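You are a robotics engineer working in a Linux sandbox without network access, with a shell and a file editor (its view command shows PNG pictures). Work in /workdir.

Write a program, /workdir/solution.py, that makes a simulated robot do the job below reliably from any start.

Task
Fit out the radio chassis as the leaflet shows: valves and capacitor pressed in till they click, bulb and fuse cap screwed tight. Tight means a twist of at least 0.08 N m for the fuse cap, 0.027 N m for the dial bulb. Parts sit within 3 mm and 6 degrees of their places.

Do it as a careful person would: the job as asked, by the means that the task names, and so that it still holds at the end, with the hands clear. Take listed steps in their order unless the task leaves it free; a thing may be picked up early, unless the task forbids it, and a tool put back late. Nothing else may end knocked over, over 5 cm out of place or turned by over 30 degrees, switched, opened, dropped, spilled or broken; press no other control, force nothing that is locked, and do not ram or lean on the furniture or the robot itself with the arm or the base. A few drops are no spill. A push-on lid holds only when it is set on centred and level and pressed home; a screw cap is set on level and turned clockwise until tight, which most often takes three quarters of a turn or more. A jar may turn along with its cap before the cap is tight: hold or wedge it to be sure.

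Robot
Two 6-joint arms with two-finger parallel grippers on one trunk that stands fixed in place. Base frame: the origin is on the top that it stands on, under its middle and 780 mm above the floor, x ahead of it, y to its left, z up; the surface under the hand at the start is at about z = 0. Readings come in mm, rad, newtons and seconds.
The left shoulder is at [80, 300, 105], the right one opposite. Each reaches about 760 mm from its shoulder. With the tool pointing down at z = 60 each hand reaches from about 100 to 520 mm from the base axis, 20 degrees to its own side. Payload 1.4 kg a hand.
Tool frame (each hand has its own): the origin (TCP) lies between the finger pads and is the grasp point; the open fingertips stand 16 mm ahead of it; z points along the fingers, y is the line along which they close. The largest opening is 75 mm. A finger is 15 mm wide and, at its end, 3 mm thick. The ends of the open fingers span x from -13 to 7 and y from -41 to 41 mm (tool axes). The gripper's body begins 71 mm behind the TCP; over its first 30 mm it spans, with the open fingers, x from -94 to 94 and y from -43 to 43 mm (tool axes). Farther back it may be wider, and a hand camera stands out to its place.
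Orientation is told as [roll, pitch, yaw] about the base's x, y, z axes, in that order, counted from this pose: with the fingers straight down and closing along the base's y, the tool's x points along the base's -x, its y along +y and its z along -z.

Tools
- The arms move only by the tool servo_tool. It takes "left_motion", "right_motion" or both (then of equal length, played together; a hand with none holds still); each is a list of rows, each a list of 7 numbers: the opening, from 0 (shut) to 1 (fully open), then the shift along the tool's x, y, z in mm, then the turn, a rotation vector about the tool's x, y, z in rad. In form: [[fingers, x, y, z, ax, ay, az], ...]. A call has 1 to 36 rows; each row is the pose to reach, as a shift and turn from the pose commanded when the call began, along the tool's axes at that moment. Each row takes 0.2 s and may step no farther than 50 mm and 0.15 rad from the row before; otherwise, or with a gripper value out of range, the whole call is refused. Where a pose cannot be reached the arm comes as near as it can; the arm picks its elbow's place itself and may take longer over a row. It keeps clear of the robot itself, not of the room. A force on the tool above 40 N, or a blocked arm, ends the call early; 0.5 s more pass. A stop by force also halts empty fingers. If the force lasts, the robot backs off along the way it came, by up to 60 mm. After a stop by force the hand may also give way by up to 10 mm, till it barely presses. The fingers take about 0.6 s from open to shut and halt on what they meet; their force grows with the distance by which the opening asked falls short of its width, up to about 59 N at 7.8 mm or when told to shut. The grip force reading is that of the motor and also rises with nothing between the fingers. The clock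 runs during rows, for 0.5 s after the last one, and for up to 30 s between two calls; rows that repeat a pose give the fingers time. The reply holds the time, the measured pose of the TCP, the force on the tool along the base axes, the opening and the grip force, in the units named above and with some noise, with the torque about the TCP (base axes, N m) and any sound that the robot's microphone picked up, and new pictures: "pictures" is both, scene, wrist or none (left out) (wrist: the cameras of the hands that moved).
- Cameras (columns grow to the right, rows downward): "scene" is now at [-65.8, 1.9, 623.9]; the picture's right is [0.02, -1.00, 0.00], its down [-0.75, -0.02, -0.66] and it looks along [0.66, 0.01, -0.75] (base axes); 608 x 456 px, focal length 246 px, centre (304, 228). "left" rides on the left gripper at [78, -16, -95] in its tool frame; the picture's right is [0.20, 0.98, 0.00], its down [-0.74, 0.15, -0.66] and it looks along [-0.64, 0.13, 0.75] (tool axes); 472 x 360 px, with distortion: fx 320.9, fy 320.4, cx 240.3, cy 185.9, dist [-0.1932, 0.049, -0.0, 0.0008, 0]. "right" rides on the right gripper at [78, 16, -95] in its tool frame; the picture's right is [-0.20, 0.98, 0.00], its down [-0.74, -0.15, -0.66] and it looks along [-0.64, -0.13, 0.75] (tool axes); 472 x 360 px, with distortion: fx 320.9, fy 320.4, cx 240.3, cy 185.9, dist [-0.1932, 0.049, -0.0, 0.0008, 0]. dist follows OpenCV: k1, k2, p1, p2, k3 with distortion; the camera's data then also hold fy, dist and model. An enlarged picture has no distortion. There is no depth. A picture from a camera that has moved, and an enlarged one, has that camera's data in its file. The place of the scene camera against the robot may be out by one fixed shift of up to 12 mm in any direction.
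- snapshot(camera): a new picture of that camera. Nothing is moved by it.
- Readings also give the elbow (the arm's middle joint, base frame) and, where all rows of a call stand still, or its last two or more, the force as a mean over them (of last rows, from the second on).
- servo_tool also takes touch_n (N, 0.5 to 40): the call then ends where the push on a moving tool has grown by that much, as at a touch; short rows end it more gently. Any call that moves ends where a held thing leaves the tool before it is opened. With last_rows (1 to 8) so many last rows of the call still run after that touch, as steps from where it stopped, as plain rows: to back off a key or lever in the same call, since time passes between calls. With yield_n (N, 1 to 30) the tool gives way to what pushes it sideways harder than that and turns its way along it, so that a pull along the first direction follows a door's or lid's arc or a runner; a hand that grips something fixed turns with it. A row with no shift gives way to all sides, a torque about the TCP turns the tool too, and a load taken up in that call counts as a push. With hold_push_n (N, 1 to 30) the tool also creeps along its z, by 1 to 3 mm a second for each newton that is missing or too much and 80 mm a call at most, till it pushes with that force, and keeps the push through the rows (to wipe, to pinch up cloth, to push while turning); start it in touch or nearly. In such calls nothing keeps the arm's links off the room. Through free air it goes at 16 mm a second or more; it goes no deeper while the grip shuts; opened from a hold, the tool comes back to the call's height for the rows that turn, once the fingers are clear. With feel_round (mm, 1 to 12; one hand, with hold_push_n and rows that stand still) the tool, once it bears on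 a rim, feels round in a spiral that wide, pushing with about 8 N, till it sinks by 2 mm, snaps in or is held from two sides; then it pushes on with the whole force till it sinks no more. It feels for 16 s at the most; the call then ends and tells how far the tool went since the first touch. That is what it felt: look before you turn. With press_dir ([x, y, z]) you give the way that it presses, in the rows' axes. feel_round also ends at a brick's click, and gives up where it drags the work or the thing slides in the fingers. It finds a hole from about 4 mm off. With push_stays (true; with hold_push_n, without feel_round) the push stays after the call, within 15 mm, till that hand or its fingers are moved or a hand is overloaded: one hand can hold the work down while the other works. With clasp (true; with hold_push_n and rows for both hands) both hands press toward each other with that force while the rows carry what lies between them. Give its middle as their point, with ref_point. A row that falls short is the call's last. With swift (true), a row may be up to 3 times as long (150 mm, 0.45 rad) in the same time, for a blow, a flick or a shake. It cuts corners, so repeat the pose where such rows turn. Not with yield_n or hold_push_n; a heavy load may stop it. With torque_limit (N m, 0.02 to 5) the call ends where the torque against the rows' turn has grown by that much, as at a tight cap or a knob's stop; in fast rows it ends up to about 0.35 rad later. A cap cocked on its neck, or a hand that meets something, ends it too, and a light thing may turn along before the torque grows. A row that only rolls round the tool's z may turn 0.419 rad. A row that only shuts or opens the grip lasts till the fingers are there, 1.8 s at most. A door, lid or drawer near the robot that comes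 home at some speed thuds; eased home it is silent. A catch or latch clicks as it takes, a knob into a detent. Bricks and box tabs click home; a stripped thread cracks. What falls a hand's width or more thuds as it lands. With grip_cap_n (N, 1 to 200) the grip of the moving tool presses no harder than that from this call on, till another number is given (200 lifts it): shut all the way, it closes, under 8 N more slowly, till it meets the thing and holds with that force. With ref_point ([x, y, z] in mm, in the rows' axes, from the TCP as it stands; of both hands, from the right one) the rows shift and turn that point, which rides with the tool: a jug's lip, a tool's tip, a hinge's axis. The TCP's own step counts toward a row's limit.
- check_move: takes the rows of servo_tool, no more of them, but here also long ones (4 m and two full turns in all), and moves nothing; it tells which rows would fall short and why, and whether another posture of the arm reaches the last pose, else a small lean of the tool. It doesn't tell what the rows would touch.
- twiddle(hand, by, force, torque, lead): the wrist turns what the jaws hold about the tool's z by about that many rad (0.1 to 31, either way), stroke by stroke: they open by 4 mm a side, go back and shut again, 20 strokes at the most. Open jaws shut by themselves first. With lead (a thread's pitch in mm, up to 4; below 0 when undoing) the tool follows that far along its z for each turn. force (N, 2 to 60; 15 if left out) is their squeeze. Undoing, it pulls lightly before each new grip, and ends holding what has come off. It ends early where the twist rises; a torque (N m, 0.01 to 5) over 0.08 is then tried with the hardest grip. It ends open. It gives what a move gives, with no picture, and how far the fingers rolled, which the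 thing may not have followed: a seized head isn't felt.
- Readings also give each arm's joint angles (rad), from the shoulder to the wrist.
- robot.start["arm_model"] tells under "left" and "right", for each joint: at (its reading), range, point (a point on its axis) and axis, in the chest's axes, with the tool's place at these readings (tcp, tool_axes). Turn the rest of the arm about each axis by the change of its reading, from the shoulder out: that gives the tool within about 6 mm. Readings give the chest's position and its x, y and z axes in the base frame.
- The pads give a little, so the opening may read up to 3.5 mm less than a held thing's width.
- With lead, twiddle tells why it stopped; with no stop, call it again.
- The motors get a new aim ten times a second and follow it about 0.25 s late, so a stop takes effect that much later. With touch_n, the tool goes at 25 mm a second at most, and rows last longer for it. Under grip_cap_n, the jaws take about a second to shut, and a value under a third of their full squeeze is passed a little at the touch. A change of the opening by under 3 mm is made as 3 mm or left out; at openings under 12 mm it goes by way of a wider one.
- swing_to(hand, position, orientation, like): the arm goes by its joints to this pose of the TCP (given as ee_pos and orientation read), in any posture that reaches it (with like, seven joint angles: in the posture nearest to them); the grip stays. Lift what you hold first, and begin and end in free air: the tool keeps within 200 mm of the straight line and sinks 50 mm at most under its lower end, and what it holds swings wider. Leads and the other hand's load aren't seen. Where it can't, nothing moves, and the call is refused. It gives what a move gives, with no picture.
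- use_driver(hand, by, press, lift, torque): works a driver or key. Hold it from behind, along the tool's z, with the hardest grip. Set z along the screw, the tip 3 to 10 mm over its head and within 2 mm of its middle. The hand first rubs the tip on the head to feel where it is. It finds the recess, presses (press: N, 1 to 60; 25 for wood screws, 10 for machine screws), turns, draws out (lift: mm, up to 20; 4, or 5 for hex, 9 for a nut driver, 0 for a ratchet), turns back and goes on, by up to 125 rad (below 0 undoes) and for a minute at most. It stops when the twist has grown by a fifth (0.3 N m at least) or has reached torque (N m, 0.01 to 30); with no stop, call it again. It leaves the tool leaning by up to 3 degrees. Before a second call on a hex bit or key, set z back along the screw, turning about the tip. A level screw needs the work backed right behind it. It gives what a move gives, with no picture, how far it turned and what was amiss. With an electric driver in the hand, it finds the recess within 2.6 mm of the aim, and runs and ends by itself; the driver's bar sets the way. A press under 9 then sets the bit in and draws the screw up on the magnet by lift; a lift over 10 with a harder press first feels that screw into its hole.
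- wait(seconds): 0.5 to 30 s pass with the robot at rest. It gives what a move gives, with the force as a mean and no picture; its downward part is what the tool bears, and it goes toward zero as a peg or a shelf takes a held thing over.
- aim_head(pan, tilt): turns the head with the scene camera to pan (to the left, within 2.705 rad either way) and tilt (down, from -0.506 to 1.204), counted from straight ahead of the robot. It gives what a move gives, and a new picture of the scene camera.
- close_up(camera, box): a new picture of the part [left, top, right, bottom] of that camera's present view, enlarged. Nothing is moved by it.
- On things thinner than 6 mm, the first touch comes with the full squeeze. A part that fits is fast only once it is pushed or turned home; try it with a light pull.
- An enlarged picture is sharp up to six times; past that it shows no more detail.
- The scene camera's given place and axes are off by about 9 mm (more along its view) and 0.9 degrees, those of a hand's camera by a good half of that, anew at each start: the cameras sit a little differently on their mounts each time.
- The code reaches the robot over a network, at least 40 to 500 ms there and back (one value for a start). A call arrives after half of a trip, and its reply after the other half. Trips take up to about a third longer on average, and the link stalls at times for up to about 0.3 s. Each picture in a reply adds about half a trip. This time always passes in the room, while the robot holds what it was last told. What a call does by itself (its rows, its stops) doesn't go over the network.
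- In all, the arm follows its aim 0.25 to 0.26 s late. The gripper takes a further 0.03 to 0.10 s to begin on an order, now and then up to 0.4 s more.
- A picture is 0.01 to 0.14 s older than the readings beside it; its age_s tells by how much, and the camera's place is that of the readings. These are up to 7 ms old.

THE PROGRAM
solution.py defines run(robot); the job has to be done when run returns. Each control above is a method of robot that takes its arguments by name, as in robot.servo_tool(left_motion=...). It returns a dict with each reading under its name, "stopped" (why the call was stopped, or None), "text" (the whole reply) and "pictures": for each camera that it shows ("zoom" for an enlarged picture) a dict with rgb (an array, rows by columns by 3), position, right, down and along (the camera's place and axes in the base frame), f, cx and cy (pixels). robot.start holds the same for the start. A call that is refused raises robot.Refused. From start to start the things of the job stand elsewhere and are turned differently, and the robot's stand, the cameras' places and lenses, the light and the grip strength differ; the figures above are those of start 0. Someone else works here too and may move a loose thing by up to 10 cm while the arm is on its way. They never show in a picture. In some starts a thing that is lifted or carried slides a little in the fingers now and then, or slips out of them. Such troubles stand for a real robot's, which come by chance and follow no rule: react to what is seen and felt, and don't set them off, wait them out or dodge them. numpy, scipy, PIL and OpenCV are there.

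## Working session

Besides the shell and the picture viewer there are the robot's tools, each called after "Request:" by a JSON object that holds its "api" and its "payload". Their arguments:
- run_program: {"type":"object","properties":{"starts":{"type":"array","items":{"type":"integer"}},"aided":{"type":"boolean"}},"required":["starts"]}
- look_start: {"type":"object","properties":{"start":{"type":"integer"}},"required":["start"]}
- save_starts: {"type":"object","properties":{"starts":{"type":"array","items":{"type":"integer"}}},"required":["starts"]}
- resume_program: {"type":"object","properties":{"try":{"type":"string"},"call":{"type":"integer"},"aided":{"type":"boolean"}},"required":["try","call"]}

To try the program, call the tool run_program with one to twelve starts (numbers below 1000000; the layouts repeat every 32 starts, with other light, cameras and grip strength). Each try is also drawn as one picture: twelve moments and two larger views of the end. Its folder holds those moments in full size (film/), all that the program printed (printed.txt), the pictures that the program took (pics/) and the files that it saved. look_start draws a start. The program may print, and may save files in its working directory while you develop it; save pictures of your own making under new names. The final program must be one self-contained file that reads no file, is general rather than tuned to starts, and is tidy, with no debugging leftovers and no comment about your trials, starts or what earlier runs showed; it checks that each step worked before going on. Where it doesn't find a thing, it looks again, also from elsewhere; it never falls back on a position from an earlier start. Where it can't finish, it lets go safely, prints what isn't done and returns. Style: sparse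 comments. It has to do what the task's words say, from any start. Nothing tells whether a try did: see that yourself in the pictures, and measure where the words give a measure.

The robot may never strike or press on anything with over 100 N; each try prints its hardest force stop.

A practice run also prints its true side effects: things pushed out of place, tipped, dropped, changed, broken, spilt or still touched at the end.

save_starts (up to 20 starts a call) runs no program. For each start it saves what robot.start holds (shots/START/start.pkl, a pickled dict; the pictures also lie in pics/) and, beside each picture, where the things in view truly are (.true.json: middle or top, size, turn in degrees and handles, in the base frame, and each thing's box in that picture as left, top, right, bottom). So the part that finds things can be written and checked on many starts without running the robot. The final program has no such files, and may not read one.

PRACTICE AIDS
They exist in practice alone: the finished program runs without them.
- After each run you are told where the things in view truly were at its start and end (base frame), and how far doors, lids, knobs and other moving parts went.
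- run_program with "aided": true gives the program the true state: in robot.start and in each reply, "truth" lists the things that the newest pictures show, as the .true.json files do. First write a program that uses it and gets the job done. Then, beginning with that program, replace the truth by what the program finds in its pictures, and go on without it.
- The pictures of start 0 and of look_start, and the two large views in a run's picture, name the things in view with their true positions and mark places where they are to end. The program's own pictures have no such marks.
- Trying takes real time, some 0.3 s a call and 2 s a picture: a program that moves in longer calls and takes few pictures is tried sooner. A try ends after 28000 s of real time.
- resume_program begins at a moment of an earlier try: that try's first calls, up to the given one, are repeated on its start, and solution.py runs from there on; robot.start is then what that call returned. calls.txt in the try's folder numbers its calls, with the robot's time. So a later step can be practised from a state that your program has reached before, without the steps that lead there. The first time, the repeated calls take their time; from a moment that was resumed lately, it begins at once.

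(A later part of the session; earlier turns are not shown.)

View /workdir/tmp/a.png

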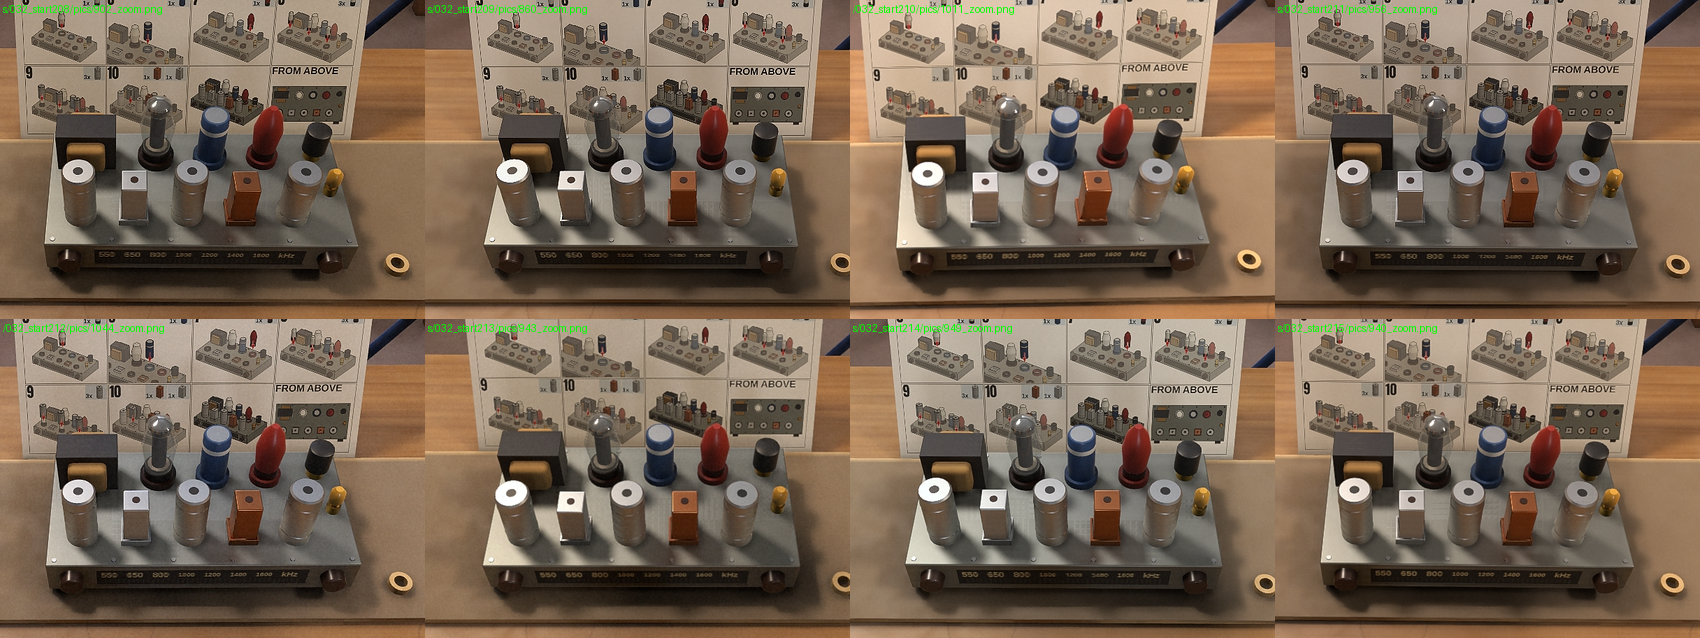

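```bash
cd /workdir; md5sum solution.py tmp/final_v2.py; ls; wc -l src/*.py; ls -d runs/* 2>/dev/null | tail -20
```

```text
8f9bc332f1e063df77384b9072485877  solution.py
8f9bc332f1e063df77384b9072485877  tmp/final_v2.py
__pycache__
build.sh
cal2.py
cal3.py
cal_chassis.py
cal_coil.py
cal_dome.py
cal_dome2.py
cal_dome3.py
cal_fing.py
cal_fing2.py
cal_fing3.py
cal_parts.py
cal_parts2.py
chs.py
data.py
dump.py
e1.py
e10.py
e11.py
e12.py
e13.py
e2.py
e3.py
e4.py
e5.py
e6.py
e7.py
e8.py
e9.py
ed1.py
ed2.py
ed3.py
exp1.py
exp10.py
exp11.py
exp12.py
exp2.py
exp3.py
exp4.py
exp5.py
exp6.py
exp7.py
exp8.py
exp9.py
exp_b.py
exp_base.py
f.sh
final.py
layouts.py
lib.py
lib_old.py
mont.py
n.sh
pics
py
recs.py
runs
shots
show_parts.py
solution.py
src
src_old
src_v10
src_v11
src_v12
src_v13
src_v2
src_v3
src_v4
src_v5
src_v6
src_v7
src_v8
src_v9
st.py
start0
sub.py
sv.py
t1.py
t10.py
t11.py
t12.py
t12b.py
t13.py
t14.py
t15.py
t16.py
t17.py
t18.py
t19.py
t2.py
t20.py
t21.py
t22.py
t23.py
t24.py
t25.py
t26.py
t27.py
t28.py
t29.py
t3.py
t30.py
t31.py
t32.py
t33.py
t34.py
t35.py
t36.py
t37.py
t38.py
t39.py
t4.py
t40.py
t41.py
t42.py
t43.py
t44.py
t45.py
t5.py
t6.py
t7.py
t8.py
t9.py
t_chassis.py
t_col.py
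t_find.py
t_gt.py
t_land.py
t_plan.py
t_survey.py
tmp
tools.py
v.py
   295 src/arm.py
   181 src/bench.py
    95 src/dev.py
   298 src/find.py
   487 src/job.py
   161 src/kin.py
    88 src/look.py
    15 src/main.py
   198 src/model.py
   247 src/plan.py
   219 src/vis.py
  2284 total
runs/031_start204
runs/031_start205
runs/031_start62
runs/031_start94
runs/032_start208
runs/032_start209
runs/032_start210
runs/032_start211
runs/032_start212
runs/032_start213
runs/032_start214
runs/032_start215
runs/033_start216
runs/033_start217
runs/033_start218
runs/033_start219
runs/033_start220
runs/033_start221
runs/033_start222
runs/033_start223
```

```bash
cd /workdir; cat src/job.py
```

```text
# ---------------------------------------------------------------- the job

STEPS = [(BULB, 'bulb'), (FUSE, 'fuse'), (CAP, 'fuse'), (LARGE, 'large valve'), (CAPACITOR, 'capacitor'), (RED, 'red valve')]
STEPS += [(kind, socket) for kind in (SMALL, CAN) for socket in ('left', 'middle', 'right')]
STEPS += [(COPPER, 'copper coil'), (SILVER, 'silver coil')]
CLICKING = [LARGE, CAPACITOR, RED, SMALL]
# the foot's height when set on the thread and when tight, and the squeeze and twist to screw with
THREADS = {BULB: (5.5, -0.5, 22, 0.06), CAP: (16.5, 10.5, 30, 0.16)}
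PITCH = 2.0
# how a part may sit in the fingers, and how it may slide there, in the tool's axes
PLAY, SLIDE = np.array([1.5, 0.8, 1.5, 0.012, 0.03, 0.012]), np.array([6, 0.3, 6, 0.005, 0.15, 0.005])
# how a part may stand in its socket, and how it may be off when sunk too little or when knocked
SEATED, RAISED, KNOCKED = [0.7, 0.7, 3, 0.02, 0.02, 0.02], [0.5, 0.5, 5, 0.02, 0.02, 0.01], [6, 6, 5, 0.25, 0.25, 0.1]


class Seat:
    """Where a part is to end."""

    def __init__(self, kind, name):
        self.kind, self.name, self.effort = kind, name, 0
        self.tries, self.clicked, self.drift = 0, False, np.zeros(3)
        self.T = shift([*SOCKETS[name][:2], PLATE + 0.7])
        self.mouth = SOCKETS[name][4] - 0.7
        self.rest, self.home = THREADS.get(kind, (0, 0))[:2]

    def at(self, height):
        return shift(height * UP) @ self.T

    def offset(self, T):
        return T[:3, 3] - self.T[:3, 3]

    def holds(self, T):
        return alike(self.kind, T, self.at(self.home), 2.6, 0.09)

    def takes(self, T):
        """Whether a part that stands so can be pressed or screwed home."""
        return alike(self.kind, T, self.at(self.home + 3), 5.5, 0.15)

    def wedges(self, T):
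        """Whether a part that stands so would take the chassis along if it were lifted."""
        (x, y, z), start = self.offset(T), self.mouth if self.kind is FUSE else self.rest
        return self.kind in (FUSE, *THREADS) and z < start - 2 and np.hypot(x, y) < 4 and T[2, 2] > 0.95


class Hands(Bench):
    """Taking parts up, measuring them in the fingers and setting them down."""

    def confirm(self, arm, part):
        """Looks at the part from close by, and tells whether it is as it was thought to be."""
        kind, before, cover = part.kind, part.T, self.cover(part)
        view = arm.look_at(kind.frame(before, 10))
        if share_seen(kind, before, view, cover) < 0.4:
            self.note('hidden', kind.name)
            return True
        spread = leeway(kind, before) + [0, 0, 2.5 if floor_at(*before[:2, 3]) == PLATE else 0.7, 0.005, 0.005, 0]
        fit = refind(kind, before, view, spread, spread * [2, 2, 1, 1, 1, 1], cover)
        if not kind.spot and kind is not FUSE:
            other = refind(kind, flipped(kind, fit.T), view, spread, spread * [2, 2, 1, 1, 1, 1], cover)
            self.note('flip', other.evidence - fit.evidence)
            fit = other if other.evidence > fit.evidence + 0.04 * fit.count else fit
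        self.note('confirm', kind.name, fit.score, fit.count, 'moved', ((fit.T - before) @ kind.middle)[:3, 3], np.degrees(angle_between(fit.T[:3, 2], before[:3, 2])), draw=(view, kind, fit.T))
        if fit.score < 0.45:
            self.forget(part)
            raise Trouble('the %s is not where it was' % kind.name)
        part.T = fit.T
        if kind.spot and (T := right_way(kind, fit.T, view, cover)) is not None:
            self.note('ends', 'as thought' if alike(kind, T, fit.T, 6, 0.15) else 'TURNED OVER')
            part.T, part.ends_known = T, True
        return alike(kind, part.T, before, 6, 0.15)

    def tell_ends(self, part):
        """Looks along a lying part, to see which end is which."""
        for arm in sorted(self.arms, key=lambda arm: -arm.side * part.middle[1]):
            for way in (220, -220):
                tool = None if part.ends_known else self.vantage(arm, part.middle, way * part.T[:3, 2] + 180 * UP)
                if tool is not None:
                    self.park(self.arms[arm.side > 0])
                    self.go(arm, tool)
                    self.confirm(arm, part)
        part.ends_known = True

    def take(self, part, move):
        arm, kind, planned = move.arm, part.kind, part.T
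        width = grip_width(kind, move.hold)
        self.park(self.arms[arm.side > 0])
        arm.grip = min(1, (width + move.play + 1) / FULL)
        self.go(arm, move.pick @ shift([0, 0, -50]))
        if not self.confirm(arm, part):
            return False
        pick = part.T @ inv(planned) @ move.pick
        arm.glide(pick @ shift([0, 0, -40]), pick @ shift([0, 0, -10]))
        arm.glide(pick, step=5)
        self.note('at', arm.T[:3, 3] - pick[:3, 3], arm=arm)
        arm.open_to(0, 1, grip_cap_n=kind.squeeze)
        if not -5 < arm.opening - width < 3:
            self.note('missed', width, arm=arm)
            self.forget(part)
            self.withdraw(arm, width + move.play + 1)
            raise Trouble('the fingers missed the %s' % kind.name)
        arm.load, arm.hold = part, pinched(kind, inv(arm.T) @ part.T)
        arm.clicked, arm.fumbles, part.likeness = False, 0, None
        return True

    def lift(self, arm):
        x, y, z = arm.held[:3, 3]
        height = max(30, PLATE + arm.load.kind.rise - z) if floor_at(x, y) == PLATE else 30
        tool = shift(height * UP) @ arm.T
        if arm.room(arm.joints_for(tool)) > 0.02:
            arm.glide(tool)

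    def measure_hold(self, arm, view=None):
        """Measures how the load sits in the fingers, and tells whether it could be made out."""
        part, kind = arm.load, arm.load.kind
        if not arm.laden:
            raise Trouble('the %s has left the fingers' % kind.name)
        view = view or arm.look_at(kind.frame(arm.held, 8))
        tool, hold, cover = view.T @ inv(arm.lens), pinched(kind, arm.hold), self.cover(part)
        if share_seen(kind, tool @ arm.hold, view, cover) < 0.08:
            self.note('hidden in hand', kind.name)
            return True
        fit = refind(kind, tool @ hold, view, PLAY, SLIDE, cover, tool[:3, :3])
        if fit.score < 0.65:
            fits = [refind(kind, tool @ start, view, PLAY, SLIDE, cover, tool[:3, :3]) for start in slipped(hold)]
            far = max(fits, key=lambda fit: fit.evidence)
            self.note('far', fit.score, fit.count, far.score, far.count, apply(inv(far.T) @ tool, [0, 0, 6]))
            if far.score > fit.score + 0.05 and far.evidence > max(fit.evidence, 0) + 10:
                fit = far
        self.note('hold', fit.score, fit.count, 'slid', (inv(tool) @ fit.T - arm.hold)[:3, 3], np.degrees(angle_between(fit.T[:3, 2], (tool @ arm.hold)[:3, 2])), arm=arm, draw=(view, kind, fit.T))
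        if fit.score < (0.42 if alike(kind, fit.T, tool @ hold, 5, 0.1) else kind.usual - 0.15):
            return False
        arm.hold = inv(tool) @ fit.T
        return True

    def sight(self, arm, points, free=False):
        """Measures the hand against the chassis; gives a close view of the points."""
        wide, close = arm.look(), arm.look_at(points)
        bodies, given, found = self.bodies(arm.load) + ([(arm.load.kind.block, arm.held)] if arm.load else []), wide.T, []
        for start, coarse, spread in [(given, [], (3, 0.01)), (inv(arm.nudge) @ given, [6, 4, 3], (6, 0.02))]:
            wide.T = start
            found.append((locate([wide, close], coarse + [2, 1.5, 1, 0.5], spread, bodies), wide.T))
            if found[0][0].score > 0.65:
                break
        fit, wide.T = max(found, key=lambda entry: entry[0].score)
        close.T = wide.T
        self.note('sight', fit.score, fit.count, (wide.T @ inv(arm.lens) - arm.T)[:3, 3], 'tries', len(found))
        if fit.score < 0.4:
            raise Trouble('the %s hand cannot make out the chassis' % arm.hand)
        if free and fit.score > 0.55:
            arm.add_sighting(wide, fit.information)
        tool = wide.T @ inv(arm.lens)
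        arm.nudge = tool @ inv(arm.T) @ arm.nudge
        close.covers = hand_covers(tool, arm.opening)
        return close

    def withdraw(self, arm, opening, part=None):
        """Opens the fingers and draws them straight back."""
        arm.open_to(opening, 3)
        tools = arm.T @ shift(np.outer([30, 40, 50], -UP))
        q = arm.joints_for(tools)
        clear = (arm.room(q) > 0.02) & (arm.gaps(q, opening, self.solids(part)) > 0)
        arm.glide(tools[max(0, clear.cumprod().sum() - 1)], step=10)

    def let_go(self, arm):
        part, arm.load = arm.load, None
        self.withdraw(arm, grip_width(part.kind, arm.hold) + 8, part)

    @staticmethod
    def tool_for(arm, T):
        """The tool's pose that gives its load the pose T."""
        return aligned(arm.load.kind, T, arm.held) @ inv(arm.hold)

    def bring(self, arm, plan, levels):
        """Takes the load to over the best place for it as it sits in the fingers; gives that place."""
        part = arm.load
        for _ in range(4):
            hold = arm.hold
            part.level, goal, put = plan.best_put(arm, hold, [level for level in levels if level or not arm.slipping])
            self.go(arm, shift((30 if part.level else part.kind.rise) * UP) @ put)
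            self.measure_hold(arm)
            if alike(part.kind, hold, arm.hold, 3, 0.08):
                break
        return goal

    def set_down(self, arm, goal):
        part = arm.load
        arm.glide(self.tool_for(arm, shift(12 * UP) @ goal))
        arm.glide(self.tool_for(arm, shift(3 * UP) @ goal), step=4)
        arm.push(1.5, 5)
        self.note('down', (arm.held - goal)[:3, 3], arm.held[:3, 2], arm=arm)
        part.T = shift(((arm.held - goal) @ part.kind.middle)[:3, 3] * [1, 1, 0]) @ goal
        self.let_go(arm)
        if 0.1 < abs(goal[2, 2]) < 0.95:
            self.forget(part)
            raise Trouble('the %s had to be set down at a slant' % part.kind.name)

    def free_hands(self):
        """Sets down what a hand still holds, unless it stands in its socket; forgets where a part is that has left it."""
        for arm in self.arms:
            part = arm.load
            if part and arm.laden and (part.kind is CAN or not part.socket):
                part.T, part.socket, arm.fumbles = arm.held, None, arm.fumbles + 1
                if arm.fumbles > 2:
                    self.forget(part)
                    self.lower_loads()
                else:
                    self.lift(arm)
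                    self.set_down(arm, self.bring(arm, Plan(self.arms, part, None, self.solids(part)), [1, 2, 3]))
                    part.level = 3
            elif part or arm.grip == 0:
                if part:
                    part.T, part.level, arm.load = arm.held, 3, None
                    if floor_at(*part.T[:2, 3]) < PLATE or part.T[2, 3] > PLATE + 20:
                        self.forget(part)
                self.withdraw(arm, arm.opening + 9, part)

    def lower_loads(self):
        """Lowers what a hand still holds onto whatever is below it, and lets go."""
        for arm in self.arms:
            if arm.load:
                for _ in range(5 if arm.laden else 0):
                    arm.push(2, 25)
                self.let_go(arm)


class Job(Hands):
    def __init__(self, robot):
        super().__init__(robot)
        self.seats = [Seat(*step) for step in STEPS]
        self.setbacks = (Trouble, robot.Refused, ValueError, LookupError)

    def part_in(self, seat):
        return next((part for part in self.parts if part.kind is seat.kind and part.socket == seat.name), None)

    def undone(self):
        return [seat for seat in self.seats if not (self.part_in(seat) and self.part_in(seat).home)]

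    def fit_out(self):
        """Takes the steps in their order, and goes back to one whose part has come loose."""
        chores, seat = [self.survey, self.check_table], self.seats[0]
        while seat.effort < 40:
            try:
                while chores:
                    chores.pop(0)()
                if not self.undone():
                    return
                seat = self.undone()[0]
                seat.effort += 1
                if self.advance(seat):
                    self.note('DONE', seat.kind.name, seat.name)
                    seat.tries, chores = 0, [self.check_table, self.inspect]
            except self.setbacks as trouble:
                self.note('TROUBLE', trouble)
                print('Setback with the %s: %s' % (seat.kind.name, trouble))
                seat.effort += 4
                chores = [self.free_hands, self.survey, self.check_table]
                plugged = [part for part in self.parts if part.socket and part.kind in CLICKING]
                if isinstance(trouble, Loosened) and plugged:
                    plugged[np.argmin([np.linalg.norm(part.middle - trouble.place) for part in plugged])].home = False
        raise Trouble('the %s does not get home' % seat.kind.name)

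    def inspect(self):
        """Looks from close by at each fitted part that the scene camera should show in its place and does not."""
        view = self.scene(corners([-80, -165, PLATE], [80, 165, 150]))
        locate([view], [2, 1, 0.5], (3, 0.005), self.bodies())
        uppermost = {seat.name: (seat, part) for seat in self.seats if (part := self.part_in(seat))}
        for seat, part in uppermost.values():
            if part.home and part.kind not in THREADS and share_seen(part.kind, part.T, view, self.cover(part)) > 0.4:
                fit = fit_part(part.kind, part.T, [view], SEATED, [2, 1.5, 1, 0.5], self.cover(part))
                self.note('inspect', part.kind.name, part.socket, fit.score, fit.count, ((fit.T - part.T) @ part.kind.middle)[:3, 3], angle_between(fit.T[:3, 2], part.T[:3, 2]))
                if fit.score < 0.45:
                    self.look_over(part, seat)

    def look_over(self, part, seat):
        arm = self.arms[int(part.middle[1] < self.stand[1, 3])]
        tool = self.vantage(arm, part.middle, [-110, 40 * arm.side, 200])
        part.home = False
        if tool is not None:
            self.go(arm, tool)
            self.examine(arm, part, seat)
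            part.home = seat.holds(part.T)
            self.park(arm)

    def stand_down(self):
        for chore in (self.free_hands, self.lower_loads, self.park):
            try:
                chore()
            except self.setbacks as trouble:
                print('Setback in standing down: %s' % trouble)

    def advance(self, seat):
        """Makes one carry, or one try at getting home what stands in the socket; tells whether the step is done."""
        part = self.part_in(seat)
        if part and not seat.wedges(part.T) and (seat.tries > 1 or not seat.takes(part.T)):
            self.note('NOT HOME')
            part.socket = None
        elif part and part.kind in THREADS:
            part.home = self.screw(part, seat)
            seat.tries += 1
            return part.home
        for part in self.loose():
            if part.kind is seat.kind and not part.ends_known and abs(part.T[2, 2]) < 0.8:
                self.tell_ends(part)
        plan, move = self.choose(seat)
        arm, part = move.arm, plan.part
        self.note('move', part.kind.name, arm.hand, 'level', move.level, 'cost %.1f tilt %.0f' % (move.cost, np.degrees(np.arctan2(-move.hold[0, 2], -move.hold[2, 2]))), 'for', seat.name)
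        if not self.take(part, move):
            return False
        if not part.socket:
            self.lift(arm)
            self.measure_hold(arm)
            if arm.slipping and angle_between(arm.held[:3, 2], part.T[:3, 2]) < 0.15:
                self.note('SLIPPING')
                self.set_down(arm, part.T)
                return False
            goal = self.bring(arm, plan, range(move.level, 4))
            if part.level:
                self.set_down(arm, goal)
                part.level = 3 if plan.seat is None else part.level
                return False
            self.enter(arm, seat)
        part.socket, seat.tries = seat.name, seat.tries + 1
        part.home = self.insert(arm, seat)
        return part.home

    def choose(self, seat):
        """The next carry: of a part for this seat, or of one that is in its way."""
        parts = [part for part in self.parts if part.kind is seat.kind and part.socket in (None, seat.name)]
        if not parts:
            raise Trouble('no %s was found' % seat.kind.name)
        parts, goal = [part for part in parts if part.level < 3] or parts, seat.at(seat.rest)
        for give, play in ((0, 10), (0, 7), (6, 7), (12, 5)):
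            self.clutter[0].give = give
            plans = [Plan(self.arms, part, goal, self.solids(part)) for part in parts]
            options = [(plan, move) for plan in plans if (move := plan.first_move(plan.part.level - 1, play))]
            if options:
                return min(options, key=lambda option: option[1].cost)
            for part in parts:
                others = [other for other in self.loose() if other is not part]
                others = sorted(others, key=lambda other: np.linalg.norm(other.middle - part.middle))[:4]
                for group in [[other] for other in others] + [others]:
                    if Plan(self.arms, part, goal, self.solids(part, *group)).first_move(2, play):
                        for other in group:
                            plan = Plan(self.arms, other, None, self.solids(other))
                            if move := plan.first_move(1, play):
                                return plan, move
        raise Trouble('the %s cannot be got at' % seat.kind.name)

    def foot_over(self, arm, seat, free=False):
        """Measures how the load's foot stands against its seat."""
        points = np.vstack([seat.kind.frame(arm.held, 6), apply(seat.at(seat.mouth), corners([-22, -22, -8], [22, 22, 0]))])
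        if not self.measure_hold(arm, self.sight(arm, points, free)):
            raise Trouble('the %s cannot be made out in the fingers' % seat.kind.name)
        self.note('FOOT', seat.offset(arm.held), arm.held[:2, 2], self.true(seat))
        return seat.offset(arm.held)

    def enter(self, arm, seat):
        """Gets the load's foot into the socket's mouth."""
        seat.tries, seat.clicked, seat.drift = 0, False, np.zeros(3)
        self.foot_over(arm, seat, True)
        if seat.kind in (CAP, CAN):
            arm.glide(self.tool_for(arm, seat.at(seat.rest + seat.kind.rise - 4)), step=5)
        for _ in range(6):
            arm.glide(self.tool_for(arm, seat.at(seat.mouth + 9)), step=8)
            self.foot_over(arm, seat, True)
            arm.glide(self.tool_for(arm, seat.at(seat.mouth + 4.5)), step=3)
            arm.glide(self.tool_for(arm, seat.at(seat.mouth + 2)), step=3)
            if self.slip_over(arm, seat) if seat.kind is CAN else self.feel_in(arm, seat):
                return
            arm.glide(shift(8 * UP) @ arm.T, step=4)
        raise Trouble('the %s does not go into its socket' % seat.kind.name)

    def slip_over(self, arm, seat):
        arm.sway(arm.held[:3, 3], seat.offset(arm.held) - seat.mouth * UP + seat.drift)
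        foot = self.foot_over(arm, seat)
        seat.drift = np.clip(seat.drift + foot * [0.6, 0.6, 0], -3, 3)
        return foot[2] < seat.mouth - 1

    def feel_in(self, arm, seat):
        foot = seat.offset(arm.held) - arm.inward
        arm.push(2, 3)
        if seat.offset(arm.held)[2] < seat.mouth - 4 and self.foot_over(arm, seat)[2] < seat.mouth - 2.2:
            return True
        for width in (3, 3.5, 4.5):
            arm.stir(-foot, width, 2, 32)
            foot = self.foot_over(arm, seat)
            if foot[2] < seat.mouth - 2.2 or (seat.kind is CAP and width > 3 and np.hypot(*foot[:2]) < 2):
                return True
            if np.hypot(*foot[:2]) > 6 or arm.held[2, 2] < 0.997:
                break
        return False

    def sink(self, arm, seat):
        """Works the load down its socket."""
        if seat.kind is FUSE:
            for force in (7, 11, 15, 19, 23):
                if seat.offset(arm.held)[2] > -0.8:
                    arm.wriggle(seat.at(seat.mouth)[:3, 3], force)
                    self.note('sink', force, seat.offset(arm.held), arm=arm)
        elif seat.kind not in THREADS:
            for force in (4, 8, 12):
                arm.stir([0, 0, 0], 2.5, force, 14)
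                self.note('sink', force, seat.offset(arm.held), arm=arm)
                if self.foot_over(arm, seat)[2] < (4 if seat.kind in CLICKING else 1.5):
                    break

    def press(self, arm):
        """Presses down harder and harder, till a click."""
        for force in (18, 24, 30):
            if not arm.clicked:
                arm.push(force, 6)
                self.note('press', force, arm=arm)

    def insert(self, arm, seat):
        """Takes the load down its socket and lets go; tells whether it is home."""
        part, kind = arm.load, seat.kind
        self.sink(arm, seat)
        height = seat.rest if kind in THREADS else max(seat.offset(arm.held)[2], 0)
        if kind in CLICKING:
            self.press(arm)
        arm.push(1, 8)
        part.T = seat.at(0 if arm.clicked else height)
        seat.clicked |= arm.clicked
        self.let_go(arm)
        self.examine(arm, part, seat)
        return seat.holds(part.T) and (seat.clicked if kind in CLICKING else kind not in THREADS and seat.offset(part.T)[2] < 1.5)

    def examine(self, arm, part, seat):
        """Measures how the part stands in its socket."""
        kind, T = part.kind, seat.at(seat.offset(part.T)[2])
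        view = self.sight(arm, kind.frame(T, 12), True)
        fit = refind(kind, T, view, SEATED, RAISED, self.cover(part))
        if fit.score < 0.55:
            fit = refind(kind, fit.T, view, SEATED, KNOCKED, self.cover(part))
        self.note('EXAMINE', fit.score, fit.count, seat.offset(fit.T), fit.T[:2, 2], self.true(seat), draw=(view, kind, fit.T))
        if fit.score < 0.45:
            self.forget(part)
            raise Trouble('the %s did not stay in its socket' % kind.name)
        part.T = fit.T

    def sweep(self, part, seat):
        """The arm and the tool's poses, 5 degrees apart and clockwise, for the best stroke."""
        kind, best, left = part.kind, (np.inf,), seat.offset(part.T)[2] - seat.home
        turned = seat.at(seat.offset(part.T)[2] + 0.5) @ about(2, -np.radians(np.arange(0, 360, 5)))
        for arm in self.arms:
            for tilt in (0, 10, 20, 30):
                tools = turned @ inv(hold_of(kind.grips[0], tilt, 6))
                cost = cost_of(arm, [(shift(-depth * UP) @ tools, 2 * kind.radius + 9) for depth in (0, left)], self.solids(part))
                for count in (25, 19, 13, 9):
                    windows = (np.arange(72)[:, None] + np.arange(count)) % 72
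                    worst = cost[windows].max(1) + 60 / count + 0.02 * tilt
                    if worst.min() < best[0]:
                        best = (worst.min(), arm, tools[windows[worst.argmin()]])
        if np.isinf(best[0]):
            raise Trouble('there is no room to turn the %s' % kind.name)
        return best[1:]

    def screw(self, part, seat):
        """Turns the part clockwise, stroke by stroke, till twice in a row the twist stops the hand."""
        kind, width = part.kind, 2 * part.kind.radius
        (arm, tools), (squeeze, twist) = self.sweep(part, seat), THREADS[kind][2:]
        self.park(self.arms[arm.side > 0])
        arm.grip = (width + 9) / FULL
        self.go(arm, tools[0] @ shift([0, 0, -35]))
        self.sight(arm, kind.frame(part.T, 15), True)
        arm.glide(tools[0], step=8)
        turned, stops, height = 0.0, 0, seat.offset(part.T)[2]
        while stops < 2 and turned < 28:
            lower = shift(-min(PITCH * turned / (2 * np.pi), height - seat.home) * UP)
            part.T = lower @ seat.at(height)
            arm.glide(lower @ tools[0])
            arm.open_to(0, 1, grip_cap_n=squeeze)
            if abs(arm.opening - width + 1) > 3:
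                break
            T = arm.T
            turns = [seat.at(-min(k, 3)) @ about(2, -np.radians(5 * k)) @ inv(seat.T) @ T for k in range(1, len(tools))]
            stopped = arm.trace(T, turns, torque_limit=twist)['stopped']
            angle = -twist_of(arm.T @ inv(T))[5]
            turned += max(angle, 0.2)
            stops = 0 if 'torque' not in (stopped or '') else stops + 1 if angle < 0.45 else 1
            self.note('stroke', np.degrees(angle), 'dz', (arm.T - T)[2, 3], self.true(seat) if stopped else '', arm=arm)
            arm.open_to(width + 9, 1)
            arm.follow(arm.joints_for(lower @ tools[np.clip(round(np.degrees(angle) / 5), 0, len(tools) - 1)::-1]), step=20)
        self.withdraw(arm, width + 9, part)
        self.examine(arm, part, seat)
        return stops == 2 and seat.holds(part.T)
```

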